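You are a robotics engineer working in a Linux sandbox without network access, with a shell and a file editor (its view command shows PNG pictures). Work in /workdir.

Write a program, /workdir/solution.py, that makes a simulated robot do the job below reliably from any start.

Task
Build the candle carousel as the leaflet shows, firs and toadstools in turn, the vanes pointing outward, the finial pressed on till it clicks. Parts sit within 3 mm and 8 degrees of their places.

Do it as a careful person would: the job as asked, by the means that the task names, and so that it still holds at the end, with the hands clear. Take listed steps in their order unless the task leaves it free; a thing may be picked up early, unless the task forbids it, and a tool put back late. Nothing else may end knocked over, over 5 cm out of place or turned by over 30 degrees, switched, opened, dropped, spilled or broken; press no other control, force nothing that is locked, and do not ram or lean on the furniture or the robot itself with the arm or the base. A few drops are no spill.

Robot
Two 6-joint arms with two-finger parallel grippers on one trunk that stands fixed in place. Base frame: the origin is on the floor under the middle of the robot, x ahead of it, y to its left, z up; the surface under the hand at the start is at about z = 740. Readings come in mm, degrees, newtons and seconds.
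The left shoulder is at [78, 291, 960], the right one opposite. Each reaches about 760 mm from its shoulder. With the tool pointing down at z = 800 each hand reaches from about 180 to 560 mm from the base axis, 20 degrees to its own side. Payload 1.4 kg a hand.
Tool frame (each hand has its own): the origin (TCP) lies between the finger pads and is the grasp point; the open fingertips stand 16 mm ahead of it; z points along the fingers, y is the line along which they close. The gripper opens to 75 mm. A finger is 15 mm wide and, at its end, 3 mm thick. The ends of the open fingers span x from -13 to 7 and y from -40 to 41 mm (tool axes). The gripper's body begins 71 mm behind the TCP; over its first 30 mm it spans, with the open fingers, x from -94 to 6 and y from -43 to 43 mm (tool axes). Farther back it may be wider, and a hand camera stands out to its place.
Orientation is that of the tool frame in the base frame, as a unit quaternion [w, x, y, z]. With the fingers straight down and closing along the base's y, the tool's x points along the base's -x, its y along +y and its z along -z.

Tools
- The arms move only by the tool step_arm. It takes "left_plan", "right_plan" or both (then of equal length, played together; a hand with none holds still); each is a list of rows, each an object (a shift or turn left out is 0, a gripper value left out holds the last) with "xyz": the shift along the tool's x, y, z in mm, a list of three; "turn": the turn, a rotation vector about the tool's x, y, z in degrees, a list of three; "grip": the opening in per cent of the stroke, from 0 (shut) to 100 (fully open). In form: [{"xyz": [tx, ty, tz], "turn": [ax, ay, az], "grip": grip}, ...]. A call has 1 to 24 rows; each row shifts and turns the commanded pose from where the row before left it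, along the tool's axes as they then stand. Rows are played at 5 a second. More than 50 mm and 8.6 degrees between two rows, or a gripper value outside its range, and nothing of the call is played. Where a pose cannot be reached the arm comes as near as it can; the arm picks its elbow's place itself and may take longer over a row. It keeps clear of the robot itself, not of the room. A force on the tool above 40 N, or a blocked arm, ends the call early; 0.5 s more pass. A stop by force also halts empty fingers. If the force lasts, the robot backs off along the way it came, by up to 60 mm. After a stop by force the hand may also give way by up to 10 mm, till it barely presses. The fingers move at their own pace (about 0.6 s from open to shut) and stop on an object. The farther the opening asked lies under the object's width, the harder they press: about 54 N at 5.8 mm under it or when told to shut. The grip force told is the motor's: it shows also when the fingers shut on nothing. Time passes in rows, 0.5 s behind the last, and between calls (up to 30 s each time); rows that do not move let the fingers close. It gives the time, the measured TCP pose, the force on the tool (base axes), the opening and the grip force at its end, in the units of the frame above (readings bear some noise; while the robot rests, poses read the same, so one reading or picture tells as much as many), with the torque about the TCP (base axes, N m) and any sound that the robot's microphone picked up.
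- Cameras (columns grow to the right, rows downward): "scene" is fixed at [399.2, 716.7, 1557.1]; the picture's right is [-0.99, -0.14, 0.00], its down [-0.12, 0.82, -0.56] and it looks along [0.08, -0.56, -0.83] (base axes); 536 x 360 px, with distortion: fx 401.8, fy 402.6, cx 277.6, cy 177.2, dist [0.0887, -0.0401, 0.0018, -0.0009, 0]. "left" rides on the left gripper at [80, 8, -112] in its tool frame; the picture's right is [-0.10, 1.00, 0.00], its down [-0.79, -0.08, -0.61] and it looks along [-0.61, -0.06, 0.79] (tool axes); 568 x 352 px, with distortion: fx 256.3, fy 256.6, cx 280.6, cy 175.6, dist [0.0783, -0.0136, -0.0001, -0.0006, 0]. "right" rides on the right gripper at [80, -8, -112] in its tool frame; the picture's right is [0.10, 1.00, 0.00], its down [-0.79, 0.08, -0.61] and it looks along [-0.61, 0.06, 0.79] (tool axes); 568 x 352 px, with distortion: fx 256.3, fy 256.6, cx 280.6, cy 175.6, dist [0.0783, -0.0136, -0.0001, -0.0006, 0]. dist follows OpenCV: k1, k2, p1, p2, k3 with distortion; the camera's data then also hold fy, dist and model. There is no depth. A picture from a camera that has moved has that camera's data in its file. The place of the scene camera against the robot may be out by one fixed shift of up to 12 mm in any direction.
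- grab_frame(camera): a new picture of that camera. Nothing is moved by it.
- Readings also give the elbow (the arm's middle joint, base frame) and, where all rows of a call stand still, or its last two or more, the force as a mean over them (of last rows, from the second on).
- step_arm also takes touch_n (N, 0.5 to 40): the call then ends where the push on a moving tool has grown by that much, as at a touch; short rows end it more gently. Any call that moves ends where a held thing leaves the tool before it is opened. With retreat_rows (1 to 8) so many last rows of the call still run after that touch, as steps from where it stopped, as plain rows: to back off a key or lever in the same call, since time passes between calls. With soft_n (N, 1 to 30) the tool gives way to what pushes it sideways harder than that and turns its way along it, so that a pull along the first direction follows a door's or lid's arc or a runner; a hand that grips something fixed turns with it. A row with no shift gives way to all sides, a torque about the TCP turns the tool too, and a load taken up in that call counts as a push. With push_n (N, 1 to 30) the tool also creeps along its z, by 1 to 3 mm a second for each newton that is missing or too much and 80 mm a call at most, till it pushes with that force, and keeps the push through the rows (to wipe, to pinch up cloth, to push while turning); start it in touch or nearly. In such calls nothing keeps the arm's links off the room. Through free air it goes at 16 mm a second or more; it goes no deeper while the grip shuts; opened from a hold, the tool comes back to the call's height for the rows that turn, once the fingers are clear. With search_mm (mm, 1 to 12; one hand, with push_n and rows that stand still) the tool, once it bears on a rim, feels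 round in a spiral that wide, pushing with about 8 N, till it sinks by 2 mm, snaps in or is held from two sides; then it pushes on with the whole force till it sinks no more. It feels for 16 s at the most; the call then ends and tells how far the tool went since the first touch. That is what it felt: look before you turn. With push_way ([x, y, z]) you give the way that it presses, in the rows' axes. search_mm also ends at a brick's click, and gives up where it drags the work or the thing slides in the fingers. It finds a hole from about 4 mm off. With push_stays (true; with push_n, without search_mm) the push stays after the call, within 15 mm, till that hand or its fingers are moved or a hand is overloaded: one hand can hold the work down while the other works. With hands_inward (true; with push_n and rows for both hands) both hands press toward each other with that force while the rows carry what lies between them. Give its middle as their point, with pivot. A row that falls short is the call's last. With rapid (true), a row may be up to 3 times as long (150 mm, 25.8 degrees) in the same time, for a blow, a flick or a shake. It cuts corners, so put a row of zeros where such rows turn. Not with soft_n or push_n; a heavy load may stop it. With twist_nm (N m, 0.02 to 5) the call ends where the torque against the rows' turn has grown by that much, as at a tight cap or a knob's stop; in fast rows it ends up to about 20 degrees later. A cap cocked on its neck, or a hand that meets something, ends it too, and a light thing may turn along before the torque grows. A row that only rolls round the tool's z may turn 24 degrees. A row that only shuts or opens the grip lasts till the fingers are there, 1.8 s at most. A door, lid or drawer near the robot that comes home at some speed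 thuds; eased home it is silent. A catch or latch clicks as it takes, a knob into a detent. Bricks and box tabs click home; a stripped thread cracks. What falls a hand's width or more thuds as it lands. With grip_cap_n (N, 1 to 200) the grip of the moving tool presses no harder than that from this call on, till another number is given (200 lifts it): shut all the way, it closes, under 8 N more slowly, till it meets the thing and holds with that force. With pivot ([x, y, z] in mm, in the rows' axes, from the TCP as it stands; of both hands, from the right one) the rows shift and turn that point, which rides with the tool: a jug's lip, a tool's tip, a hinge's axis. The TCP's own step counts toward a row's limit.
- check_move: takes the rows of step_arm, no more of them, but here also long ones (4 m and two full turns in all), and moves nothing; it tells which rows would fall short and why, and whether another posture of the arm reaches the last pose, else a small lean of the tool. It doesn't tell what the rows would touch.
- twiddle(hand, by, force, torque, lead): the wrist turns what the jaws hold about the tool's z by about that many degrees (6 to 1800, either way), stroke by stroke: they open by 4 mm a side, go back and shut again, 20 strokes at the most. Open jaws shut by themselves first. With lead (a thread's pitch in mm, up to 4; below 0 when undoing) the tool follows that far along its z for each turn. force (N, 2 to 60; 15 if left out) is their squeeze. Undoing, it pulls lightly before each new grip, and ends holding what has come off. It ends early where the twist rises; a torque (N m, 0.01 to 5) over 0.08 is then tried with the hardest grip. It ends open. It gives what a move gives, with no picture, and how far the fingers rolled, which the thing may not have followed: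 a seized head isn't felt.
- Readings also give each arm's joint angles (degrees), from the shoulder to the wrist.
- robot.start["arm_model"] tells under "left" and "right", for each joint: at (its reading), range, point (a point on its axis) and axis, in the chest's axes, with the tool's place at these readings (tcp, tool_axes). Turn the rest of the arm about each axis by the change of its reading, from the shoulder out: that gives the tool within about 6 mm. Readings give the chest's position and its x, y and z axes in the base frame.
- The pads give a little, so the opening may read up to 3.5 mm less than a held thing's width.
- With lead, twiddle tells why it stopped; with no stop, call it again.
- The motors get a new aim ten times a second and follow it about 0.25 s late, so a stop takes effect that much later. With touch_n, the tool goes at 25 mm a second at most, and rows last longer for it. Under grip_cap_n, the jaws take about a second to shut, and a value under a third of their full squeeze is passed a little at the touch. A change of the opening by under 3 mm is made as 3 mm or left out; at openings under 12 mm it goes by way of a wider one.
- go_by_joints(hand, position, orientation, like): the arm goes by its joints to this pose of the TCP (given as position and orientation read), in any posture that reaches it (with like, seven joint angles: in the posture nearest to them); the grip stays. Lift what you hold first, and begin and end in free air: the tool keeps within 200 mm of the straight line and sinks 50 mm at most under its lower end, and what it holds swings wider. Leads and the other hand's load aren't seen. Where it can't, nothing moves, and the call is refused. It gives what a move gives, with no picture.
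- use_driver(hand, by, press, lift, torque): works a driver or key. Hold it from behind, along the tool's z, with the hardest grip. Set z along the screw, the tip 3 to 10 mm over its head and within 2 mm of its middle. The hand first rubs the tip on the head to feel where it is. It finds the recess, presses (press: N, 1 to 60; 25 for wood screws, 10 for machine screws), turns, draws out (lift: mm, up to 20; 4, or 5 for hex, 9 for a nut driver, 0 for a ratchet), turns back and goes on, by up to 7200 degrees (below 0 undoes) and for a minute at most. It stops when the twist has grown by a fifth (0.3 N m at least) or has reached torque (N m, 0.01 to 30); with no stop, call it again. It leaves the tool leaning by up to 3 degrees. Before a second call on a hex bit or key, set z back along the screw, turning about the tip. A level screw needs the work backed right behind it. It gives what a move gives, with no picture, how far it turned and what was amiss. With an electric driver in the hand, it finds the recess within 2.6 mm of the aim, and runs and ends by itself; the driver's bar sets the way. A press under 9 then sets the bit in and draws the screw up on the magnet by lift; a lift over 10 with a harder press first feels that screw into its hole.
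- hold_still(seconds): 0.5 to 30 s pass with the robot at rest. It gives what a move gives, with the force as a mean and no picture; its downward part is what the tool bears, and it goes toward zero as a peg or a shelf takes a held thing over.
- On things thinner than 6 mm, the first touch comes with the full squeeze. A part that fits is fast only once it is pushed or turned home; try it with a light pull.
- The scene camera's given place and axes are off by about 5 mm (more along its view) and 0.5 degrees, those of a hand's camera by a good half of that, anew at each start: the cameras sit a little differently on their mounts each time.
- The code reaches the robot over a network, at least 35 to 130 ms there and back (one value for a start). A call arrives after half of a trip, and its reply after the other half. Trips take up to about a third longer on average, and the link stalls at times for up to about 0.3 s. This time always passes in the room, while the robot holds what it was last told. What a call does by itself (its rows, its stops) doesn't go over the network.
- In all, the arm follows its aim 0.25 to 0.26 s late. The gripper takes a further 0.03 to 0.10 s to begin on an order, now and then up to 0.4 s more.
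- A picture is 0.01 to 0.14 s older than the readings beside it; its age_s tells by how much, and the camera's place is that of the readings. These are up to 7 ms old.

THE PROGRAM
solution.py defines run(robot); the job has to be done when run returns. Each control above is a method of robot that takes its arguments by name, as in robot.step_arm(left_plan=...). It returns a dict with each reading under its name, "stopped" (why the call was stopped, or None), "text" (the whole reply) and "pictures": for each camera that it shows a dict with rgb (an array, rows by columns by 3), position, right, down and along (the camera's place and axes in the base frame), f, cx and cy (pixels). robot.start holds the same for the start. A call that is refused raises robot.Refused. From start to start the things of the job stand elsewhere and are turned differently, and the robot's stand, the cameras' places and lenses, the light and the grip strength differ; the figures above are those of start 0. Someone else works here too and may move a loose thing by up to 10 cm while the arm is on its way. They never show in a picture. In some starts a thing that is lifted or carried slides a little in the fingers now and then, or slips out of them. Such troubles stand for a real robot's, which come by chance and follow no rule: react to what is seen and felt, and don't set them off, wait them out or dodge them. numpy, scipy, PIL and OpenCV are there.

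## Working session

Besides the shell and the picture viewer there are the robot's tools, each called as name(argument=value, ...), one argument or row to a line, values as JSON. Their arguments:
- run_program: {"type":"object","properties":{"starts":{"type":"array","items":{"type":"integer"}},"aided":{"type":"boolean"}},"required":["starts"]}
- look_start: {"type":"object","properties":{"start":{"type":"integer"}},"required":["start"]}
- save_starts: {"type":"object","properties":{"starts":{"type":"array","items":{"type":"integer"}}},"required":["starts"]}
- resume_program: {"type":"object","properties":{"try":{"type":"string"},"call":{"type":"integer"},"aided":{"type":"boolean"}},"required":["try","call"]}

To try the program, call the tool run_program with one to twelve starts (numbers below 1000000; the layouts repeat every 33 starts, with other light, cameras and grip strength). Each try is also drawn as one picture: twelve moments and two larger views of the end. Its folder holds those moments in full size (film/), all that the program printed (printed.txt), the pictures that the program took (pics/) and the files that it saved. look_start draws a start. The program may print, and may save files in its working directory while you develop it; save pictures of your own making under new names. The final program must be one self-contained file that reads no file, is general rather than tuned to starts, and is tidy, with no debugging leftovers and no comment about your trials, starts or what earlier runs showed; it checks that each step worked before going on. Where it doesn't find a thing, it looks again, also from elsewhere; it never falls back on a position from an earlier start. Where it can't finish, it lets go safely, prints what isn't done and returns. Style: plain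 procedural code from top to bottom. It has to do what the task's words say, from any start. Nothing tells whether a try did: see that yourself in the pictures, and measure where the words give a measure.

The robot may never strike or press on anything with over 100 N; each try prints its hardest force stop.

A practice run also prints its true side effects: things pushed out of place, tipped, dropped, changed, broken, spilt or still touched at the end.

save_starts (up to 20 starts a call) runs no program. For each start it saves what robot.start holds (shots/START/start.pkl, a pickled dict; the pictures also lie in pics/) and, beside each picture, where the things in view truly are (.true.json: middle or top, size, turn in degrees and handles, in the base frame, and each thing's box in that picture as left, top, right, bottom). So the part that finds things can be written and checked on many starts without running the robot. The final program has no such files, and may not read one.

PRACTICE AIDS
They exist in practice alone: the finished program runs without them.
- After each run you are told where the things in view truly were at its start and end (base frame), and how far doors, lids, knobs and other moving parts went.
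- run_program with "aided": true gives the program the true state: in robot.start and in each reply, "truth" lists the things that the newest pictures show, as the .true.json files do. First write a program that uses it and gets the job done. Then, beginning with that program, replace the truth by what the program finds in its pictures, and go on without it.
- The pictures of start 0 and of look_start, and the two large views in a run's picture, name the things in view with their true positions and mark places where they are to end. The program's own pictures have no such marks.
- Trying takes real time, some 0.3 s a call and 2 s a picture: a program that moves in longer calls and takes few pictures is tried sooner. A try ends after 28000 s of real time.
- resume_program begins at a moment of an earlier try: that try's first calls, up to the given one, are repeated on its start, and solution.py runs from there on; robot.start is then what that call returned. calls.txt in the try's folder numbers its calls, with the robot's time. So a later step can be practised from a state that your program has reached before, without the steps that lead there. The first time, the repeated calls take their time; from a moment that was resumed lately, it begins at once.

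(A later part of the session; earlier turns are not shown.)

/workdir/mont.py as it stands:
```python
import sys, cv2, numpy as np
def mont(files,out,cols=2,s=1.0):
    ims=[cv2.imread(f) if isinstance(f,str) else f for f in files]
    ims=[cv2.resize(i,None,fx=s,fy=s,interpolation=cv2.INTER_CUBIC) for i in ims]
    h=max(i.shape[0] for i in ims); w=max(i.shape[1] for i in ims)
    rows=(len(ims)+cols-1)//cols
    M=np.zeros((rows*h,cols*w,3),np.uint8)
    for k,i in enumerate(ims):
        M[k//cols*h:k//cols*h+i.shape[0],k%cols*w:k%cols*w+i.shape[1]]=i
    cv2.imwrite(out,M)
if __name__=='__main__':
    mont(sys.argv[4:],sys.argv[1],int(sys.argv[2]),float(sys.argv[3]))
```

```bash
cd /workdir; cat src/i_track.py src/k_run.py
```

```text
# ---------------------------------------------------------------- following the parts with the cameras
# Each kind has seats on the kit or on a carrier. The depth is how far a part goes down from its first touch.

def seats_on(carrier, poses, depth):
    return Bag(carrier=carrier, poses=poses, depth=depth)


FIGURE_SEATS = seats_on('turntable', frame(ring(33, 4, 26.3)), 7.5)
SEATS = dict(turntable=seats_on(None, [at(0, 0, 7.8)], 21.8), fir=FIGURE_SEATS, toadstool=FIGURE_SEATS,
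             pillar=seats_on(None, [T @ at(0, 0, 4.7) for T in PILLAR_HOLES], 13),
             candle=seats_on(None, frame(CUPS + BASE_TOP * UP), 12),
             beam=seats_on(None, [at(0, 0, 112.4) @ spin(90)], 45.4),
             hub=seats_on(None, [at(0, 0, 137.8)], 20),
             vane=seats_on('hub', spin(np.arange(0, 360, 60)) @ at(28, 0, 10.6), 11.4),
             finial=seats_on('hub', [at(0, 0, 39)], 9))
GUIDES = dict(fir=['turntable'], toadstool=['turntable'], beam=['turntable', 'pillar'], hub=['turntable'],
              vane=['hub'], finial=['hub'])
WHEELS = dict(turntable=90, hub=60)
SEEN = 0.42


def seated(job, *kinds):
    return [part for part in job.parts if part.kind in kinds and part.seat is not None]


def lying(job, *kinds):
    return [part for part in job.parts if part.kind in kinds and part.seat is None and part.parent is None]


def free_seats(job, kind):
    """The empty seats for a kind. Firs and toadstools take theirs in turn."""
    row = SEATS[kind]
    taken = {part.seat.number: part.kind for part in seated(job, *SEATS) if SEATS[part.kind] is row}
    carrier = seated(job, row.carrier)[0] if row.carrier else None
    return [node(T, carrier, depth=row.depth, number=k) for k, T in enumerate(row.poses) if k not in taken
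            and (row is not FIGURE_SEATS or all((j - k) % 2 == (name != kind) for j, name in taken.items()))]


def swaying(part):
    """Lets a fit move a seated part as far as it has play on its seat."""
    if part.kind in WHEELS:
        return loose(part, spread(1, (2, 2, 8)))
    unknown = loose(part, spread(0.5, (2, 2, 4)), SEATS[part.kind].depth * UP * (part.kind != 'beam'))
    unknown.prior = part.seat.T
    return unknown


def with_riders(job, parts):
    return [*parts, *[rider for part in parts for rider in riders(job, part)]]


def fit_together(job, views, parts, unknowns=(), widths=(4, 2, 1.2)):
    """Fits the cameras, the seated parts and the parts that the unknowns free to the views. Returns the contours."""
    bodies = [*parts, *[unknown.node for unknown in unknowns]]
    lines = fit([(view, body) for view in views for body in bodies],
                [*[loose(view.tool, view.doubt) for view in views], *map(swaying, parts), *unknowns], scene(job), widths)[0]
    for view in views:
        if view.tool is view.hand.tool:
            view.hand.fix = inv(modelled_pose(view.hand, view.hand.q, view.hand.errors)) @ view.tool.T
    return lines


def find_spin(job, views, wheel):
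    """Turns the turntable or the hub until its holes, and the parts on it, lie on those in the views."""
    start, carried = wheel.T, [rider for rider in riders(job, wheel) if rider.kind != 'finial']
    turns = np.arange(-WHEELS[wheel.kind] / 2, WHEELS[wheel.kind] / 2, 3)
    if carried:
        for view in views:
            view.covered = mask_of(view, view.blockers + [hand.held for hand in job.hands if hand.held])
        turns = np.arange(-180, 180, 1.5)
        scores = sum(rate(views, part.shape, start @ spin(turns) @ part.T, 60) for part in carried)
        peaks = scores == np.max([np.roll(scores, k) for k in range(-8, 9)], 0)
        turns = np.r_[0, turns[peaks][np.argsort(-scores[peaks])[:3]]]
    scores = []
    for degrees in turns:
        wheel.T = start @ spin(degrees)
        free = [loose(wheel, spread(0.5, (1, 1, 2)))] if carried else []
        lines = fit([(view, body) for view in views for body in (wheel, *carried)], free, scene(job), (2,))[0]
        scores.append(sum((line.match - 0.3)[(line.left == DARK) | (line.body is not wheel)].sum() for line in lines))
    best = np.argmax(scores - 0.01 * abs(turns))
    DEBUG('spin', wheel.kind, turns[best], np.sort(scores)[-4:].round(), round(np.median(scores)))  #DEV
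    wheel.T = start @ spin(turns[best] * (max(scores) > 2))


def follow_wheels(job, views, parts):
    for wheel in parts:
        if wheel.kind in WHEELS:
            find_spin(job, views, wheel)


def in_hand(part, shift, degrees):
    return loose(part, spread(shift, degrees), apply(inv(part.T), (0, 0, 0)))


def seems_empty(hand):
    return hand.width > 8 and hand.gap < 2


def find_held(job, hand, views):
    """Looks for a held part round where it should be, as it may have slid. Returns how well it then matches."""
    part, poses = hand.held, [hand.held.T]
    for view in views:
        view.covered = mask_of(view, view.blockers)
    steps = RANDOM.normal(size=(4000, 6)) * np.multiply((7, 1, 7, 5, 14, 5), (1, 1, 1, *[part.kind != 'finial'] * 3))
    poses += [inv(world(hand.tool)) @ pose for pose in
              narrowed(views, part.kind, world(hand.tool) @ frame(steps[:, :3]) @ turn(steps[:, 3:]) @ part.T, 4, False)]
    results = []
    for part.T in poses:
        lines = fit([(view, part) for view in views], [in_hand(part, 3, 5)], scene(job), (4, 2, 1.2))[0]
        results.append((agreement(lines)[0], part.T))
    match, part.T = max(results, key=lambda result: result[0])
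    DEBUG('find_held', [round(r[0], 2) for r in results], offset(poses[0], part.T, apply(inv(poses[0]), (0, 0, 0))))  #DEV
    return match


def check_hold(job, hand, views, guides=(), doubt=(1.5, 3)):
    """Fits the held part, and the seated ones that it goes on, to the views. Gives it up if it isn't there."""
    part, before = hand.held, hand.held.T
    lines = fit_together(job, views, with_riders(job, guides), [in_hand(part, *doubt)])
    match, count = agreement(lines, part)
    DEBUG('hold', part.kind, [round(agreement([l for l in lines if l.view is v], part)[0], 2) for v in views], count, hand.gap, offset(before, part.T, apply(inv(before), (0, 0, 0))), quiet=doubt[0] < 1 and match > .6)  #DEV
    if match < 0.58 and count > 20:
        part.T = before
        match = find_held(job, hand, views)
    if seems_empty(hand) or (match < SEEN and count > 20 and hand.gap < 4):
        PICTURE('lost', views, apply(world(hand.tool), (0, 0, 0)), [part])  #DEV
        forget(job, part)
        raise Setback(f'the {part.kind} is not in the {hand.name} hand')
    return match


def both_views(job):
    return [look(job, hand) for hand in job.hands]


def watch(job, hand, target, points):
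    """Brings a hand's camera to where it sees a target from the side, across the other camera's line of sight."""
    holder = other(job, hand)
    poses = view_poses(hand, target, (190, 230, 280, 340))
    cost = (60 * abs(poses.ways @ unit(target - apply(tool_pose(holder), holder.mount[:3, 3])))
            + 0.2 * poses.distance + 20 * poses.across + 0.5 * abs(angle(poses.ways, -UP) - 60))
    return go_and_look(job, hand, poses, cost + strain(hand, poses.q), points, [holder.held])


def notice_moves(job, view):
    """Forgets the loose parts that aren't where a view should plainly show them."""
    for part in lying(job, *SHAPES):
        if norm(apply(part.T, part.shape.middle) - eye(view)) < 380:
            trial = new_part(part.kind, part.T)
            others = [body for body in scene(job) if body is not part]
            match, count = agreement(fit([(view, trial)], [loose(trial, spread(1.5, 2))], [*others, trial], (3, 1.5))[0])
            if count > 30 and match < 0.45:  #DEV
                DEBUG('weak', part.kind, round(match, 2), count)  #DEV
            if count > 30 and match < 0.25:
                PICTURE('moved', [view], apply(part.T, part.shape.middle), [part])  #DEV
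                forget(job, part)


def see_hole(view, finial):
    """Turns the finial's pose to the hole that a view shows, if it shows one."""
    centre, ways = apply(world(finial), BALL * UP), unit(RANDOM.normal(size=(6000, 3)))
    ways = ways[angle(ways, eye(view) - centre) < 60]
    poses = frame(centre) @ tilt(-world(finial)[:3, 2], ways) @ frame(R=world(finial)[:3, :3]) @ at(0, 0, -BALL)
    uv = pixels(view, apply(poses, np.r_[ring(1.2, 6), ring(5.5, 12, 1)]))
    red = sample(view.image, uv)[..., 0] + 8
    clear = sample(np.float32(mask_of(view, view.blockers, 1)), uv[:, :6]).max(1) == 0
    scores = clear * np.sort(red[:, 6:])[:, 1] / red[:, :6].max(1)
    DEBUG('hole', scores.max().round(2), angle(ways[scores.argmax()], -world(finial)[:3, 2]).round(), angle(ways[scores.argmax()], eye(view) - centre).round())  #DEV
    if scores.max() > 1.5:
        set_world(finial, poses[scores.argmax()])
        finial.hole_seen = True


def find_hole(job, hand):
    """Shows the finial to the other camera from several sides until its hole is seen."""
    finial, viewer = hand.held, other(job, hand)
    sides = [-finial.T[:3, 2], *unit([(0, 0, 1), (1, 0, 0.3), (-1, 0, 0.3), (0, 1, 0.8), (0, -1, 0.8)])]
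    toward = unit((-0.2, viewer.side, 0.5))
    for k, side in enumerate(sides):
        views = [look(job, hand)]
        see_hole(views[0], finial)
        if not finial.hole_seen and not (k and angle(side, sides[0]) < 30):
            q = joints_for(hand, hand.meetings)
            rest(job, viewer)
            travel(job, hand, q[np.argmin(angle(hand.meetings[:, :3, :3] @ side, toward) + 2 * strain(hand, q))])
            centre, way = apply(world(finial), BALL * UP), world(hand.tool)[:3, :3] @ side
            poses = view_poses(viewer, centre, (170, 200, 240))
            cost = angle(poses.ways, -way) + 0.2 * poses.distance + 20 * poses.across
            view = go_and_look(job, viewer, poses, cost, centre + ring(4, 4) + 12 * way, [finial])
            if view is not None:
                views = [look(job, hand), view]
                meet_views(job, hand, views)
                see_hole(view, finial)
                PICTURE('hole', views, centre, [finial], 20)  #DEV
        if finial.hole_seen:
            fit_together(job, views, [], [loose(finial, spread(0.5, 5), BALL * UP)], (2, 1.2))
            return


def meet_views(job, hand, views):
    """Fits a held part to views in the free air, where each arm's place is less well known to the other."""
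    for view in views:
        view.doubt = view.doubt + spread(2.5, 0.3) * (view.hand is not hand)
    fit_together(job, views, [], [in_hand(hand.held, 1, 2)], (12, 8, 5))
    check_hold(job, hand, views)


# ---------------------------------------------------------------- the job

STEPS = [('turntable',), ('fir', 'toadstool'), ('pillar',), ('candle',), ('beam',), ('hub',), ('vane',), ('finial',)]
PATIENCE = 9


def still_due(job, kinds):
    return [kind for kind in kinds if len(seated(job, kind)) < COUNTS[kind]]


def fetch(job, kinds):
    """Takes the part that is the easiest to set, or first turns its wheel if its seats are hard to get at."""
    kinds = [kind for kind in kinds if lying(job, kind)]
    picks = [plan_pick(job, lying(job, kind), free_seats(job, kind)) for kind in kinds]
    pick = min(filter(None, picks), key=lambda pick: pick.cost, default=None)
    DEBUG('fetch', kinds, pick and (pick.part.kind, pick.hand.name, round(pick.cost), pick.swaps, describe(pick), apply(pick.part.T, pick.part.shape.middle).round(), round(angle(pick.part.T[:3, 2], UP))))  #DEV
    if (pick is None or pick.cost > TOO_DEAR) and kinds[0] in ('fir', 'toadstool', 'vane'):
        seats = [seat for kind in kinds for seat in free_seats(job, kind)]
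        turns = [(340 - np.degrees(np.arctan2(*world(seat)[1::-1, 3]))) % 360 - 180 for seat in seats]
        degrees = min(turns, key=abs)
        if abs(degrees) > 15:
            return turn_wheel(job, seats[0].parent, np.clip(degrees, -60, 60))
    if pick is None:
        raise Setback(f'there is no way to take and set a {kinds[0]}')
    take(job, pick)


def deliver(job, hand):
    """Sets the held part, or first passes it to the other hand, or lays it down to take it anew."""
    part = hand.held
    check_hold(job, hand, [look(job, hand)])
    if part.kind == 'finial' and not part.hole_seen:
        find_hole(job, hand)
        if not part.hole_seen:
            lay_down(job, hand)
            raise Setback('the hole of the finial is hidden')
    seats = free_seats(job, part.kind)
    seating = plan_seating(job, hand, seats)
    swap = plan_swap(job, hand, seats, min(seating.cost, 2 * TOO_DEAR)) if seating.cost > SWAP_COST + 10 else None
    DEBUG('deliver', part.kind, hand.name, round(seating.cost, 1), swap and (round(swap.cost), describe(swap)))  #DEV
    if swap:
        hand_over(job, hand, swap)
    elif seating.cost < np.inf:
        set_on(job, hand, seating)
        if part.kind in WHEELS:
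            rest(job, other(job, hand))
            inspect_wheel(job, hand, part)
    else:
        lay_down(job, hand)
        raise Setback(f'the {part.kind} cannot be set from this grasp')


def advance(job, kinds):
    """Does the next thing toward setting the parts of the kinds."""
    holders = [hand for hand in job.hands if hand.held]
    if holders:
        deliver(job, holders[0])
    elif not lying(job, *kinds) or (job.last_seen is not None and any(missing(job, kind) for kind in COUNTS)):
        thorough = job.last_seen is None
        search(job)
        for hand in job.hands:
            hand.meetings = meeting_tools(job, hand)
        if thorough and not lying(job, *kinds):
            raise Setback(f'no {kinds[0]} is to be seen')
    else:
        fetch(job, kinds)


def build(job):
    """Works through the leaflet's steps until all are done, or until one has failed too often."""
    setbacks = dict.fromkeys(STEPS, 0)
    for _ in range(150):
        step = next((step for step in STEPS if still_due(job, step)), None)
        if step is None or setbacks[step] > PATIENCE:
            return
        CHECKPOINT(job)  #DEV
        try:
            advance(job, still_due(job, step))
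        except (Setback, job.robot.Refused) as trouble:
            print('Setback:', trouble)
            DEBUG('SETBACK', trouble)  #DEV
            setbacks[step] += 1
            for hand in job.hands:
                if norm(hand.aim - REST * (hand.side, 1, 1, 1, 1, 1)) > 1:
                    hand.shunned.append(hand.q)


def finish(job):
    """Lets go of what is held, takes the hands clear and tells what is left undone."""
    for hand in job.hands:
        try:
            if hand.held:
                lay_down(job, hand)
            rest(job, hand)
        except (Setback, job.robot.Refused) as trouble:
            print('Setback:', trouble)
    undone = {kind: COUNTS[kind] - len(seated(job, kind)) for kind in still_due(job, COUNTS)}
    print(f'Not done: these parts are not in their places: {undone}' if undone else 'The carousel is built.')


def run(robot):
    job = new_job(robot)
    for hand in job.hands:
        follow(job, hand, [REST * (hand.side, 1, 1, 1, 1, 1)])
    build(job)
    finish(job)


DEBUG = FOUND = PICTURE = CHECKPOINT = odd = describe = lambda *a, **k: None  #DEV
```

```bash
cd /workdir; cat src/j_steps.py; cat harness.py; cat build.sh ll.sh pp.sh sub.py
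```

```text
# ---------------------------------------------------------------- taking, passing and setting the parts

def reach_for(job, hand, part, grasp, measure):
    """Brings the open fingers round a part from just before it, and again while they end too far off."""
    aim_off = np.zeros(6)
    for gain in (1, 0.8, 0.6, 0):
        goal = world(part) @ grasp
        path = run_up(hand, goal, -35 * goal[:3, 2], 3) + aim_off
        if not (follow(job, hand, path[:1], 12) and play(job, hand, path)):
            raise Setback(f'the {hand.name} hand was stopped on its way to the {part.kind}')
        measure()
        miss = apply(inv(world(part) @ grasp), tool_pose(hand)[:3, 3])
        DEBUG('reach', miss, quiet=True)  #DEV
        if (abs(miss) < (1.6, 2.2, 1.8)).all():
            break
        aim_off += gain * (joints_for(hand, goal) - hand.q)
    DEBUG('reached', part.kind, gain, miss)  #DEV
    if norm(miss) > 6:
        raise Setback(f'the {hand.name} hand does not get round the {part.kind}')


def close_on(job, hand, part, grasp, width):
    """Shuts the fingers on a part, which then rides with the hand."""
    set_grip(job, hand, 0)
    pose = inv(tool_pose(hand)) @ world(part)
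    part.T, part.parent = frame(-Y * apply(pose @ grasp, (0, 0, 0))) @ pose, hand.tool
    hand.held, hand.width = part, width


def open_and_leave(job, hand, width):
    """Opens the fingers a little and draws them back."""
    set_grip(job, hand, width + RELEASE)
    for distance in (BACK_OFF, 30, 18):
        if glide(job, hand, tool_pose(hand) @ at(0, 0, -distance), 5):
            return


def set_free(hand, parent=None):
    """Notes that the held part stays where it is now."""
    part, pose, hand.held = hand.held, world(hand.held), None
    part.parent = parent
    set_world(part, pose)


def take(job, pick):
    hand, part = pick.hand, pick.part

    def measure(doubt=0.5):
        view = look(job, hand)
        lines = fit_together(job, [view], [], [loose(part, spread(doubt, 2 * doubt), part.shape.middle)], (3, 1.5))
        return view, agreement(lines)

    rest(job, other(job, hand))
    set_grip(job, hand, pick.width + OPENING)
    travel(job, hand, joints_for(hand, world(part) @ pick.T @ at(0, 0, -BACK_OFF)))
    before = part.T  #DEV
    view, (match, count) = measure(1.2)
    DEBUG('before', part.kind, round(match, 2), count, view.found, offset(before, part.T, part.shape.middle))  #DEV
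    if match < SEEN and count > 15:
        PICTURE('gone', [view], apply(part.T, part.shape.middle), [part])  #DEV
        forget(job, part)
    notice_moves(job, view)
    if part not in job.parts:
        raise Setback(f'the {part.kind} is not where it was')
    reach_for(job, hand, part, pick.T, measure)
    close_on(job, hand, part, pick.T, pick.width)
    if not glide(job, hand, at(0, 0, 35) @ tool_pose(hand), 4):
        raise Setback(f'the {part.kind} does not come up')
    check_hold(job, hand, [look(job, hand)])


def hand_over(job, giver, swap):
    taker, part = other(job, giver), giver.held
    rest(job, taker)
    set_grip(job, taker, swap.width + OPENING)
    travel(job, giver, joints_for(giver, swap.tool))
    travel(job, taker, joints_for(taker, world(part) @ swap.T @ at(0, 0, -BACK_OFF)))
    meet_views(job, giver, both_views(job))
    reach_for(job, taker, part, swap.T, lambda: meet_views(job, giver, both_views(job)))
    PICTURE('swap', both_views(job), apply(world(part), part.shape.middle), [part], 70)  #DEV
    set_grip(job, taker, 0)
    if abs(taker.gap + 1 - swap.width) > 4:
        open_and_leave(job, taker, swap.width + 4)
        raise Setback(f'the {taker.name} hand did not get the {part.kind}')
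    close_on(job, taker, part, swap.T, swap.width)
    giver.held = None
    open_and_leave(job, giver, giver.width + 3)
    meet_views(job, taker, both_views(job))
    rest(job, giver)


def lay_down(job, hand):
    """Puts the held part on a free bit of the mat, as nearly at rest as the hand can."""
    part, around = hand.held, surroundings(job, hand)
    tools = frame(RANDOM.uniform((-190, -380, 0), (90, 380, 0), (3000, 3))) @ pointing(*RANDOM.uniform((-120, -15), (120, 40), (3000, 2)).T)
    tools[:, 2, 3] += 2 - ground_gap(part.shape, tools @ part.T)
    middles = apply(tools @ part.T, part.shape.middle)
    usable = around[0].tree.query(middles)[0] > min(part.shape.radius, 35) + 20
    costs = middles[:, 2] + np.where(usable, 0, np.inf)
    best = np.argsort(costs)[:150]
    for lift in (0, 6, 15):
        costs[best] = pose_costs(hand, at(0, 0, lift) @ tools[best, None], np.full(len(best), hand.width + RELEASE), around,
                                 40, 0, load_points(hand))[:, 0] + 4 * middles[best, 2]
        if np.isfinite(costs[best]).any():
            tool = at(0, 0, lift) @ tools[best[costs[best].argmin()]]
            travel(job, hand, joints_for(hand, at(0, 0, 40) @ tool))
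            look(job, hand)
            glide(job, hand, tool, 4)
            forget(job, part)
            open_and_leave(job, hand, hand.width + 3)
            return
    raise Setback(f'there is no room to lay the {part.kind} down')


def height_over(goal, part):
    return apply(inv(world(goal)), world(part)[:3, 3])[2]


def line_up(job, hand, goal, height, guides, tremble):
    """Brings the held part to a height right over its goal: it comes down again and again, aiming off by its last miss."""
    part = hand.held
    mouths = block((-68, 0, 68), 0, 0) if part.kind == 'beam' else np.zeros((1, 3))

    def wanted(rise):
        return at(0, 0, rise) @ world(goal) @ inv(part.T)

    path, log = run_up(hand, wanted(height + 3), 9 * UP, tremble), []
    for gain in (1, 0.8, 0.5, 0.4, 0.35, 0.3, 0.3):
        if not (follow(job, hand, path[:1], 12) if norm(path[0] - hand.aim) > 4 else True) or not play(job, hand, path):
            raise Setback(f'the {part.kind} was stopped over its place')
        check_hold(job, hand, both_views(job), guides, (0.7, 1))
        miss = apply(world(part), mouths) - apply(world(goal), mouths) - height * UP
        log.append(miss[len(miss) // 2].round(1))  #DEV
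        if norm(miss[:, :2]).max() < 0.7 and -1.5 < miss[:, 2].mean() < 2:
            break
        path += gain * np.nan_to_num(joints_for(hand, wanted(height)) - hand.q)
    DEBUG('line_up', *log)  #DEV


def enter(job, hand, goal, depth, guides, tremble=4.2):
    """Gets the held part's peg into its hole, or its hole onto its peg, which it meets so far above its goal."""
    part = hand.held
    for _ in range(4):
        line_up(job, hand, goal, depth + 2, guides, tremble)
        sink(job, hand, 7, 2)
        DEBUG('first', offset(world(goal), world(part))[:3] - depth * UP, hand.force)  #DEV
        if height_over(goal, part) > depth - 1.5:
            sink(job, hand, 1, 4, 2.5)
            DEBUG('wiggle', offset(world(goal), world(part))[:3] - depth * UP, hand.force)  #DEV
        if height_over(goal, part) < depth - 1.5:
            return
        glide(job, hand, at(0, 0, 8) @ tool_pose(hand))
    raise Setback(f'the {part.kind} does not go into its place')


def thread_beam(job, hand, pose, guides):
    """Lowers the beam over the spindle's tip to just above the pillars. Returns its goal on their pins."""
    turntable, pillars = seated(job, 'turntable')[0], seated(job, 'pillar')
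    enter(job, hand, node(frame(apply(turntable.T, 150 * UP) * (1, 1, 0)) @ pose), SEATS['beam'].depth, guides)
    goal = node(frame(np.mean([apply(pillar.T, 118 * UP) for pillar in pillars], 0) * (1, 1, 0)) @ pose)
    glide(job, hand, at(0, 0, 24) @ goal.T @ inv(hand.held.T), 4)
    return goal


def push_home(job, hand, goal, guides):
    """Pushes the held part down, trembling, until the pictures show it home and the finial has clicked."""
    part, job.clicked = hand.held, False
    for beyond in (8, 5, 5) if part.kind != 'finial' else (8, 6, 6, 6, 6, 6, 6):
        sink(job, hand, beyond + (beyond == 8) * height_over(goal, part), 8, 1.8)
        check_hold(job, hand, both_views(job), guides, (0.7, 1))
        DEBUG('pushed', offset(world(goal), world(part)), hand.force, job.clicked)  #DEV
        if job.clicked if part.kind == 'finial' else height_over(goal, part) < 1.3:
            return True
    return False


def is_home(part):
    """Whether a seated part is on its seat."""
    pose = inv(part.seat.T) @ part.T
    turned = norm(turn_vector(pose)) if part.kind in ('vane', 'beam') else angle(pose[:3, 2], UP)
    return norm(apply(pose, SEATS[part.kind].depth * UP / 2) - SEATS[part.kind].depth * UP / 2) < 2.5 and turned < 7.5


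def unseat(job, part):
    for rider in riders(job, part):
        forget(job, rider)
    part.T, part.parent, part.seat, part.steady = world(part), None, None, False


def examine(job, part, views):
    """Checks in the views that a part which was let go sits on its seat. If not, it counts as loose again."""
    guides = [part.parent] if part.parent else []
    follow_wheels(job, views, [part, *guides])
    others = [body for body in with_riders(job, guides) if body is not part]
    match, count = agreement(fit_together(job, views, others, [loose(part, spread(1.5, 3))], (5, 3, 2, 1.2)), part)
    DEBUG('left', part.kind, round(match, 2), count, offset(part.seat.T, part.T), [offset(np.eye(4), g.T) for g in guides])  #DEV
    PICTURE('left', views, apply(world(part), SEATS[part.kind].depth * UP), [part, *guides])  #DEV
    if match < SEEN and count > 15:
        forget(job, part)
        raise Setback(f'the {part.kind} is not on its seat')
    if not is_home(part):
        unseat(job, part)
        raise Setback(f'the {part.kind} does not sit right')
    part.steady = part.kind in ('pillar', 'candle', 'beam')


def set_on(job, hand, seating):
    """Sets the held part on a seat, with the other hand's camera watching, and lets go of it."""
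    part, seat, helper = hand.held, seating.seat, other(job, hand)
    guides = seated(job, *GUIDES.get(part.kind, []))
    set_world(seat, seating.T)
    rest(job, helper)
    travel(job, hand, joints_for(hand, at(0, 0, seat.depth + 22) @ seating.T @ inv(part.T)))
    mouth = apply(seating.T, (0, 0, 0)) + (seat.depth + 8) * UP
    view = watch(job, helper, mouth, mouth + np.r_[ring(5, 4, -5), ring(5, 4, 20)])
    if view is None:
        raise Setback(f'the {helper.name} camera cannot see the place of the {part.kind}')
    views = [look(job, hand), view]
    check_hold(job, hand, views)
    follow_wheels(job, views, guides)
    check_hold(job, hand, views, guides)
    PICTURE('over', views, mouth, [part, *guides])  #DEV
    again = plan_seating(job, hand, [seat])
    if again.cost == np.inf or norm(offset(seating.T, world(seat))[:3]) > 12:
        raise Setback(f'the {part.kind} has slid, or its seat has turned away')
    goal, depth = seat, seat.depth
    if part.kind == 'beam':
        goal, depth = thread_beam(job, hand, seating.T, guides), 12.1
    elif part.kind == 'hub':
        goal = node(frame(apply(guides[0].T, 150 * UP) * (1, 1, 0)) @ seating.T)
    try:
        enter(job, hand, goal, depth, guides, 3 if part.kind == 'beam' else 4.2)
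        if not push_home(job, hand, goal, guides):
            raise Setback(f'the {part.kind} does not go home')
    except Setback:
        if hand.held:
            glide(job, hand, at(0, 0, seat.depth + 15 - height_over(goal, part)) @ tool_pose(hand), 4)
        raise
    play(job, hand, [hand.q])
    set_free(hand, seat.parent)
    part.seat = seat
    open_and_leave(job, hand, hand.width)
    examine(job, part, both_views(job))


def turn_wheel(job, wheel, degrees):
    """Turns the turntable or the hub by its axle."""
    grasps, strokes = AXLES[wheel.kind], []
    path = wheel.T @ spin(np.linspace(0, degrees, 5))
    for hand in job.hands:
        tools = path[:, None, None] @ ROUND @ grasps.T[:, None]
        q = joints_for(hand, tools)
        usable = (joint_room(q).min(0) > 3) & (abs(np.diff(q, axis=0)).max((0, 3)) < 40)
        tools[0][~usable] = np.nan
        costs = pose_costs(hand, tools[0], grasps.width + OPENING, surroundings(job, hand, [wheel], partner=False), 0)
        fixed = surroundings(job, hand, with_riders(job, [wheel]), partner=False)
        for k, j in zip(*np.nonzero(np.isfinite(costs))):
            leaving = joints_for(hand, tools[-1, k, j] @ at(0, 0, -BACK_OFF))
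            if joint_room(leaving) > 0:
                spare = room(fixed, *body_points(hand, np.r_[q[1:, k, j], [leaving]], grasps.width[k] + OPENING, None, 3))
                cost = costs[k, j] + grasps.cost[k] + tightness(spare.min()) + strain(hand, q[-1, k, j])
                strokes.append(Bag(cost=cost, hand=hand, T=ROUND[j] @ grasps.T[k], width=grasps.width[k]))
    stroke = min(strokes, key=lambda stroke: stroke.cost, default=None)
    if stroke is None or stroke.cost == np.inf:
        raise Setback(f'there is no way to turn the {wheel.kind}')
    hand, axle = stroke.hand, node(frame(wheel.T[:3, 3]) @ tilt(wheel.T[:3, 2], UP) @ frame(R=wheel.T[:3, :3]), kind=wheel.kind)
    DEBUG('turn', wheel.kind, degrees, hand.name, round(stroke.cost), stroke.T[:3, 3], angle(stroke.T[:3, 2], -UP))  #DEV
    rest(job, other(job, hand))
    set_grip(job, hand, stroke.width + OPENING)
    travel(job, hand, joints_for(hand, axle.T @ stroke.T @ at(0, 0, -BACK_OFF)))
    look(job, hand)
    reach_for(job, hand, axle, stroke.T, lambda: look(job, hand))
    set_grip(job, hand, 0)
    grip = inv(axle.T) @ tool_pose(hand)
    rows = joints_for(hand, axle.T @ spin(np.linspace(0, degrees, int(abs(degrees) / 3) + 2)[1:]) @ grip)
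    play(job, hand, shaken(rows, 1, 1) + hand.aim - hand.q)
    wheel.T = wheel.T @ spin(turn_vector(inv(axle.T) @ tool_pose(hand) @ inv(grip))[2])
    play(job, hand, [hand.q])
    open_and_leave(job, hand, stroke.width + 3)
    inspect_wheel(job, hand, wheel)


def inspect_wheel(job, hand, wheel):
    """Finds how a wheel stands, from above."""
    target = apply(wheel.T, MARKS[wheel.kind].point)
    poses = view_poses(hand, target, (220, 260, 300))
    cost = angle(poses.ways, -UP) + 0.2 * poses.distance + 20 * poses.across
    view = go_and_look(job, hand, poses, cost, target + ring(30, 6, 8), with_riders(job, [wheel]))
    if view is not None:
        find_spin(job, [view], wheel)
        fit_together(job, [view], with_riders(job, [wheel]))
        PICTURE('wheel', [view], target, with_riders(job, [wheel]), 90)  #DEV
"""Development harness: logs, debug pictures and checkpoints round lib.run."""
import sys,os,time,pickle,collections,traceback,re,resource,glob
os.environ['OMP_NUM_THREADS']=os.environ['OPENBLAS_NUM_THREADS']='1'
from dev import *
cv2.setNumThreads(1)
S=Bag(n=0,pic=0,t0=time.time(),views=collections.deque(maxlen=4),log=None,job=None,stop=None,texts=None)
def odd(r): return [l for l in r['text'].split('\n') if l.strip() and not l.startswith(('time_s','left_','right_','chest','left joints','right joints'))]
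class Count:
    def __init__(s,robot): s.robot=robot; s.start=robot.start; s.Refused=robot.Refused
    def __getattr__(s,name):
        def call(**kw):
            S.n+=1; r=getattr(s.robot,name)(**kw)
            if name!='grab_frame':
                print(S.n,name,*[(k,len(v)) for k,v in kw.items() if 'plan' in k],r['time_s'],r['left_finger_gap'],r['right_finger_gap'],r['left_force'],r['right_force'],odd(r),file=S.texts,flush=True)
                if not r['stopped'] and odd(r): debug('text',odd(r))
            return r
        return call
def fmt(a):
    s=np.array2string(a,precision=1,suppress_small=True,separator=' ',max_line_width=300) if isinstance(a,np.ndarray) else str(a)
    return re.sub(r'\[ ','[',re.sub(r' +',' ',re.sub(r'np\.(float|int)\d+|array|np\.','',s)))
def debug(*a,quiet=False):
    print('.' if quiet else '',S.n,*map(fmt,a),file=S.log,flush=True)
    if a[0]=='SETBACK': dump(f'sb{S.n:04d}.pkl',views=[Bag(**{**vars(v),'image':None,'likeness':None,'ridges':None}) for v in S.views])
FIXED=dict(SHAPES,kit=KIT,stand=STAND,palm=PALM,f1=FINGERS[1],f2=FINGERS[-1]); IDS={id(v):k for k,v in FIXED.items()}
class Pick(pickle.Pickler):
    def persistent_id(s,o): return IDS.get(id(o))
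class Unpick(pickle.Unpickler):
    def persistent_load(s,k): return FIXED[k]
def dump(f,**more):
    job=S.job; r=job.robot; job.robot=None; Pick(open(f,'wb')).dump((job,S.n,more)); job.robot=r
def picture(tag,views,target,bodies,r=50):
    ims=[crop(v,target,r,300,[S.job.kit,*bodies],scene(S.job)) for v in views]+[crop(v,target,r,300) for v in views]
    show(ims,len(ims),1,f'dbg{S.n:04d}_{tag}.png')
class Done(BaseException): pass
def checkpoint(job):
    S.job=job; dump(f'ck{S.n:04d}.pkl')
    debug('--',f'{time.time()-S.t0:.0f}s cpu{time.process_time():.0f} {resource.getrusage(0).ru_maxrss>>10}MB',sum(p.seat is not None for p in job.parts),'seated')
    if S.stop and S.stop(job): raise Done
def restore(f):
    job,n,more=Unpick(open(f,'rb')).load(); job.kit.shape=KIT
    for p in job.parts: p.shape=SHAPES[p.kind]
    for v in more.get('views',[]): v.image=cv2.GaussianBlur(v.rgb.astype(np.float32),(0,0),0.6); v.likeness=colour_maps(v)
    return job,n,more
def hooks(log):
    S.log=log; lib.DEBUG,lib.PICTURE,lib.CHECKPOINT,lib.odd,lib.describe=debug,picture,checkpoint,odd,describe
def main(robot,stop=None,resume=None,before=None):
    hooks(open('log.txt','w')); S.texts=open('texts.txt','w'); S.stop=stop; R=Count(robot); old=lib.look
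    def look_(job,hand):
        v=old(job,hand); S.views.append(v); return v
    lib.look=look_
    try:
        if robot.start['time_s']>0:
            job,S.n,_=restore(resume); job.robot=R; S.job=job; record(job,robot.start) if 'left_position' in robot.start else None
            if before: before(job)
            lib.build(job); lib.finish(job)
        elif before:
            job=S.job=new_job(R); before(job); lib.build(job); lib.finish(job)
        else: lib.run(R)
    except Done: debug('stopped early')
    except Exception: debug('CRASH',traceback.format_exc()); dump('crash.pkl',views=[Bag(**{**vars(v),'image':None,'likeness':None,'ridges':None}) for v in S.views])
    debug('END',f'{time.time()-S.t0:.0f}s')
def pic_of(d,n):
    G=[int(l.split()[0]) for l in open(d+'/calls.txt') if 'grab_frame' in l]
    F=sorted([f for f in glob.glob(d+'/pics/*.json') if not os.path.basename(f).startswith('000') and 'true' not in f],key=lambda f:int(os.path.basename(f).split('_')[0]))
    f=[F[G.index(n)-len(G)]]
    p=json.load(open(f[0])); p['rgb']=cv2.imread(f[0][:-4]+'png')[...,::-1].copy(); return f[0].split('_')[-1][:-5],p
def views_at(run,calls,ck=None):
    """The job of the last checkpoint before the calls, with the hands where the pictures of these calls were taken."""
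    d=rundir(run); cks=sorted(glob.glob(d+'/ck*.pkl')); f=f'{d}/{ck}' if ck else [c for c in cks if int(c[-8:-4])<=calls[0]][-1]
    job,_,_=restore(f); S.job=job; gaps={}
    for l in open(d+'/texts.txt'):
        if int(l.split()[0])<calls[0]: gaps=re.findall(r'([\d.]+) ([\d.]+) \[',l)[0]
    pics=[pic_of(d,n) for n in calls]
    for name,p in pics:
        h=job.hands[name=='right']
        cam=frame(p['position'],Rotation.from_matrix(np.transpose([p['right'],p['down'],p['along']])).as_matrix())
        st=pickle.load(open('/workdir/shots/0/start.pkl','rb')); m=new_hand(st,name,h.side).mount
        h.q=h.aim=solve_joints(inv(h.foot)@cam@inv(m))
    for h,g in zip(job.hands,gaps):
        h.gap=float(g); h.tool=node(tool_pose(h))
        if h.held: h.held.parent=h.tool
    V=[]
    for name,p in pics:
        job.robot=Bag(grab_frame=lambda camera:dict(pictures={camera:p})); V.append(look(job,job.hands[name=='right']))
    return job,V
#!/bin/bash
cat /workdir/src/[a-z]_*.py > /workdir/lib.py
#!/bin/bash
# ./ll.sh RUN [from_call [to_call]] : the log without the quiet lines
d=$(ls -d /workdir/runs/$(printf %03d $((10#$1)))_*); grep -v '^\.' $d/log.txt | awk -v a=${2:-0} -v b=${3:-99999} '{n=$1+0} ($1 !~ /^[0-9]+$/) || (n>=a && n<=b)' | cut -c1-230
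#!/bin/bash
# ./pp.sh RUN pattern... : montage of debug pictures
d=$(ls -d /workdir/runs/$(printf %03d $((10#$1)))_*); shift; f=""; for p in "$@"; do f="$f $(ls $d/dbg*$p*.png)"; done; echo $f | sed "s#$d/##g"; python3 /workdir/mont.py /workdir/v/a.png 1 ${SC:-0.8} $f
def sub(f,a,b):
    f='/workdir/src/'+f if not f.startswith('/') else f
    s=open(f).read(); assert s.count(a)==1,(f,s.count(a),a); open(f,'w').write(s.replace(a,b))
def cut(f,a,b,new):
    f='/workdir/src/'+f if not f.startswith('/') else f
    s=open(f).read(); assert s.count(a)==1,(f,s.count(a),a); i=s.index(a); j=s.index(b,i+1) if b else len(s); open(f,'w').write(s[:i]+new+s[j:])
```

```bash
cd /workdir; ./ll.sh 21 640 | grep -v text | cut -c1-200 | head -90; cat dev.py | head -60
```

```text
 640 first [0.5 -0.5 -2.7] [1.2 -0.8 1.1]
 643 pushed [2.4 -0.5 -0.3 -0.9 -1.4 0.3] [0. 0.9 2.6] False
 648 spin hub 3.0 [5. 6. 6. 14.] -21
 648 left hub 0.79 600 [0.2 0.3 -0.1 -0.1 -0.2 0.2] []
 652 spin hub 0.0 [7. 23. 28. 56.] -20
 652 -- 830s cpu153 488MB 13 seated
 652 fetch ['vane'] ('vane', 'right', 20, 0, 'at[62. -3.38 27.25] w36.0 tilt25', ([-63., -201., 14.]), 0)
 657 before vane 0.8 198 True [-0.1 0.4 -0. 1.7 -0.3 1.2]
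 666 reached vane 0.6 [0.1 -0.5 -0.8]
 669 hold vane [(0.75)] 204 34.6 [0.2 0.1 0.4 0.4 -0.6 -0.1]
 669 -- 850s cpu158 488MB 13 seated
 670 hold vane [(0.75)] 202 34.6 [-0. 0. 0.1 0.1 -0. 0. ]
 670 deliver vane right 1.6 None
 674 hold vane [(0.75), (0.57)] 349 34.6 [-0.1 -0. 0.2 -0.5 -0. -0.1]
 674 spin hub 0.0 [12. 32. 38. 52.] -14
 674 hold vane [(0.75), (0.58)] 348 34.6 [0.1 -0. -0.1 -0.1 0.1 -0. ]
 696 line_up [-1.4 2.6 1.9] [2. -1.5 1.4] [-0.8 1.3 -0.5] [-1. 0.4 -2.5] [0.7 -0.2 0.3] [-0.9 1. -1.1] [-0.1 0.5 -0.5]
 697 first [-0.1 0.6 -4.6] [-0.8 -0.6 -0.3]
 700 pushed [0.4 0.2 0.2 0.4 -2.4 -1.5] [-0.4 0.3 2.2] False
 705 spin hub -1.5 [-55. -8. 91. 97.] 41
 705 left vane 0.65 330 [-0.3 -0.2 0.5 -0.2 2.8 -0.2] [([1.12, -0.44, 137.69, 2.03, 1.42, -78.45])]
 705 -- 891s cpu162 488MB 14 seated
 705 fetch ['vane'] ('vane', 'right', 21, 0, 'at[65.76 -4.37 29.37] w36.0 tilt32', ([3., -200., 14.]), 0)
 709 before vane 0.79 185 True [-0.2 0.5 0.1 2. 0.4 1. ]
 718 reached vane 0.6 [0.2 -1.3 -0. ]
 721 hold vane [(0.73)] 170 34.4 [-0.3 0.2 -0.3 -0.3 0.7 -1.8]
 721 -- 907s cpu166 488MB 14 seated
 722 hold vane [(0.74)] 168 34.4 [0.1 -0. -0.1 -0. 0. 0. ]
 722 deliver vane right 0.8 None
 726 hold vane [(0.63), (0.5)] 388 34.4 [-0.2 -0.1 0.3 0.1 -0.1 -0.3]
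 726 find_held [(0.56), (0.56)] [-0.2 -0.1 0.4 0. -0.1 -0.3]
 726 spin hub 0.0 [-18. -3. 140. 140.] 69
 726 hold vane [(0.63), (0.5)] 388 34.4 [0. -0. -0.1 0. -0. -0. ]
 726 find_held [(0.56), (0.56)] [0.1 0. -0.1 0. -0. 0. ]
 732 hold vane [(0.47), (0.69)] 378 34.4 [0.1 0.1 -0.1 0. 0.1 -0. ]
 732 find_held [(0.57), (0.57)] [0.1 0.1 -0.1 0. 0.1 -0. ]
 735 hold vane [(0.49), (0.72)] 382 34.4 [-0.1 -0.1 0.2 -0. -0.1 -0. ]
 738 hold vane [(0.48), (0.72)] 379 34.4 [-0. 0. 0. -0. 0. 0.]
 738 line_up [0.9 0. -1.2] [-0.6 0.2 3.5] [-0.8 1.6 -1.4] [0.3 0. 1.5]
 739 first [-0.5 -0.4 -4.6] [-0.1 0.3 0.3]
 742 pushed [0.5 -0.1 0.3 1.8 -1.9 -1.5] [-0.8 -1.2 3.2] False
 747 spin hub 0.0 [75. 87. 182. 190.] 135
 747 left vane 0.65 387 [-0.4 -0. 0.7 2.1 2.2 0.1] [([0.85, -0.74, 137.62, 2.46, 0.41, -77.41])]
 747 -- 941s cpu169 488MB 15 seated
 747 fetch ['vane'] ('vane', 'right', 34, 0, 'at[60.09 -4.58 29.82] w36.0 tilt27', ([-80., -316., 11.]), 3)
 751 before vane 0.76 198 True [-0.4 0.1 -0.6 0.6 -0.4 -0.2]
 763 reached vane 0 [-0.2 0.2 -2.8]
 766 hold vane [(0.6)] 259 34.6 [0.1 0.3 0. 0.5 0.6 -0. ]
 766 -- 963s cpu172 488MB 15 seated
 767 hold vane [(0.59)] 259 34.6 [0. 0. -0. 0. 0. -0.]
 767 deliver vane right 2.3 None
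 771 hold vane [(0.62), (0.64)] 463 34.6 [0.3 -0. -0.4 0.8 0.6 -0.2]
 771 spin hub 0.0 [36. 43. 168. 168.] 105
 771 hold vane [(0.62), (0.64)] 464 34.6 [0. -0. -0. 0. 0. -0.]
 798 line_up [-1.3 2.2 -1.5] [-0.7 0.5 -1.6] [-1.2 0. -0.7] [-0.4 0.2 -1.8] [1.3 0. 5. ] [-0.2 -0.3 -2.8] [-0.7 0.1 -0.8]
 799 first [-0. 0.7 -4.7] [3.8 1.2 0.1]
 802 pushed [0.6 0.2 0.9 1. -2.9 -1.4] [-1. -1.4 -0.6] False
 807 spin hub 60.0 [29. 143. 143. 181.] 143
 807 left vane 0.09 328 [-2.8 0.2 1.4 2.7 0.5 -4.1] [([1.39, -0.8 , 137.31, 2.39, 1.39, -15.98])]
 807 SETBACK the vane is not on its seat
 807 -- 1011s cpu176 488MB 15 seated
 808 -- 1014s cpu177 488MB 15 seated
 808 fetch ['vane'] ('vane', 'right', 41, 1, 'at[66.36 -9.03 15.79] w2.0 tilt109', ([-147., -327., 12.]), 91)
 812 before vane 0.66 194 True [-0.4 0.2 -0.4 -0.4 -3.5 0.3]
 818 reached vane 0.8 [1.4 -1. 0.9]
 821 hold vane [(0.63)] 189 1.0 [0.3 0.2 0.1 0.2 0.2 -0.5]
 821 -- 1032s cpu183 488MB 15 seated
 822 hold vane [(0.64)] 188 1.0 [-0. -0. -0. -0. 0. 0.]
 822 deliver vane right inf (35, 'at[32.74 6.81 23.18] w2.0 tilt67')
 828 hold vane [(0.47), (0.54)] 328 1.0 [0.3 0.7 -0.3 2.7 -0.8 1.6]
 828 find_held [(0.48), (0.53), (0.53), (0.46)] [-1.4 -0.6 1.2 1.6 1.3 2.3]
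 832 hold vane [(0.52), (0.51)] 302 1.0 [1.1 0.9 -0.6 1.9 -1.8 0.8]
 832 find_held [(0.53), (0.55), (0.46), (0.35)] [0.3 -1. 0.2 0.4 -0.8 1.7]
 836 hold vane [(0.53), (0.55)] 294 1.0 [0.3 -0.2 0.1 0.6 -0.8 0.4]
 836 find_held [(0.53), (0.56), (0.43), (0.47)] [0.2 -0.8 -0.1 2.3 -0.9 3. ]
 840 hold vane [(0.55), (0.55)] 295 1.0 [0.3 -0.4 0. -1.3 -0.9 -1.2]
 840 find_held [(0.55), (0.5), (0.55), (0.43)] [0.4 -0.4 0. -1.3 -0.9 -1.3]
 840 reached vane 0.6 [-0.9 -0.7 -1.1]
 848 hold vane [(0.54), (0.56)] 238 1.0 [0.5 1. 0.3 0.6 -1. -0.9]
 848 find_held [(0.55), (0.5), (0.28), (0.28)] [-1.5 1. -1.2 0.2 -2.4 -0.5]
 849 -- 1096s cpu189 488MB 15 seated
 850 hold vane [(0.59)] 49 1.0 [0. 0.1 0.1 0.3 0.1 -0.1]
 850 deliver vane left 2.4 None
 855 hold vane [(0.63), (0.47)] 161 1.0 [0. 0.1 0.5 -0.7 1. -0.1]
 855 find_held [(0.51), (0.62), (0.41), (0.56)] [2.2 -1.2 1.1 -3.5 1.6 0.3]
 855 spin hub -37.5 [-85. 33. 109. 124.] 71
 855 hold vane [(0.61), (0.58)] 163 1.0 [0.2 -0.2 0.3 0.2 0.6 0.3]
 855 SETBACK the vane has slid, or its seat has turned away
 855 -- 1109s cpu191 488MB 15 seated
 856 hold vane [(0.55)] 51 1.0 [0.1 1.5 0. 3.8 0.9 -1.7]
"""Development helpers: recording, replaying, drawing."""
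import pickle,glob,os,time,sys,json
import lib
from lib import *
from mont import mont
np.set_printoptions(precision=2,suppress=True,linewidth=170)
class Rec:
    """Wraps a robot (or replays a record first) and logs all calls."""
    def __init__(s,robot=None,replay=None,upto=None,out='rec.pkl'):
        s.robot=robot; s.log=[]; s.old=[]; s.t=0
        if replay:
            R=load(replay); s.start=R[0]; s.old=R[1:][:upto]
        else: s.start=robot.start
        s.f=open(out,'wb') if robot else None
        if s.f: pickle.dump(s.start,s.f)
        s.Refused=robot.Refused if robot else type('Refused',(Exception,),{})
    def __getattr__(s,name):
        def call(**kw):
            n=len(s.log)
            if n<len(s.old):
                nm,k,r=s.old[n]
                if nm!=name: raise EOFError(f'replay diverged at {n}: {nm} vs {name}')
            elif s.robot is None: raise EOFError('end of record')
            else:
                t=time.time()
                try: r=getattr(s.robot,name)(**kw)
                except s.Refused as e: r=('refused',str(e))
                s.t+=time.time()-t
            s.log.append((name,kw,r))
            if s.f: pickle.dump(s.log[-1],s.f); s.f.flush()
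            if isinstance(r,tuple): raise s.Refused(r[1])
            return r
        return call
def rundir(x):
    if isinstance(x,str) and os.path.isdir(x): return x
    D=sorted(glob.glob('/workdir/runs/*_start*'),key=lambda s:int(os.path.basename(s).split('_')[0]))
    return D[x] if x<0 else [d for d in D if int(os.path.basename(d).split('_')[0])==x][0]
def load(x=-1):
    R=[]
    with open(rundir(x)+'/rec.pkl','rb') as f:
        while True:
            try: R.append(pickle.load(f))
            except (EOFError,pickle.UnpicklingError): return R
def draw(v,bodies,scene=None,s=2,col=(0,255,255),img=None,flip=True):
    im=cv2.resize(cv2.cvtColor(v.rgb,cv2.COLOR_RGB2BGR),None,fx=s,fy=s,interpolation=cv2.INTER_CUBIC) if img is None else img
    for b in bodies:
        c=contour(v,b,bodies if scene is None else scene,3/s)
        for p in np.round((c.uv+.5)*s-.5).astype(int): im[p[1],p[0]]=col
    return im[::-1,::-1].copy() if flip else im
def crop(v,p,r=40,size=300,bodies=(),scene=None,gain=1):
    s=size/(2*r); c=pixels(v,np.array(p,float))
    M=np.array([[-s,0,size/2+s*c[0]],[0,-s,size/2+s*c[1]]])
    im=cv2.warpAffine(cv2.cvtColor(v.rgb,cv2.COLOR_RGB2BGR),M,(size,size),flags=cv2.INTER_CUBIC); im=np.uint8(np.clip(im*float(gain),0,255))
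    for b in bodies:
        for q in np.round(np.c_[contour(v,b,bodies if scene is None else scene,1).uv,np.ones(len(contour(v,b,bodies if scene is None else scene,1).uv))]@M.T).astype(int):
            if (q>=0).all() and (q<size).all(): im[q[1],q[0]]=(0,255,255)
    return im
def show(ims,cols=3,s=1,out='/workdir/v/a.png'): mont(ims,out,cols,s)
def replay_survey(x):
    R=Rec(replay=rundir(x)); job=new_job(R); V=[]
```

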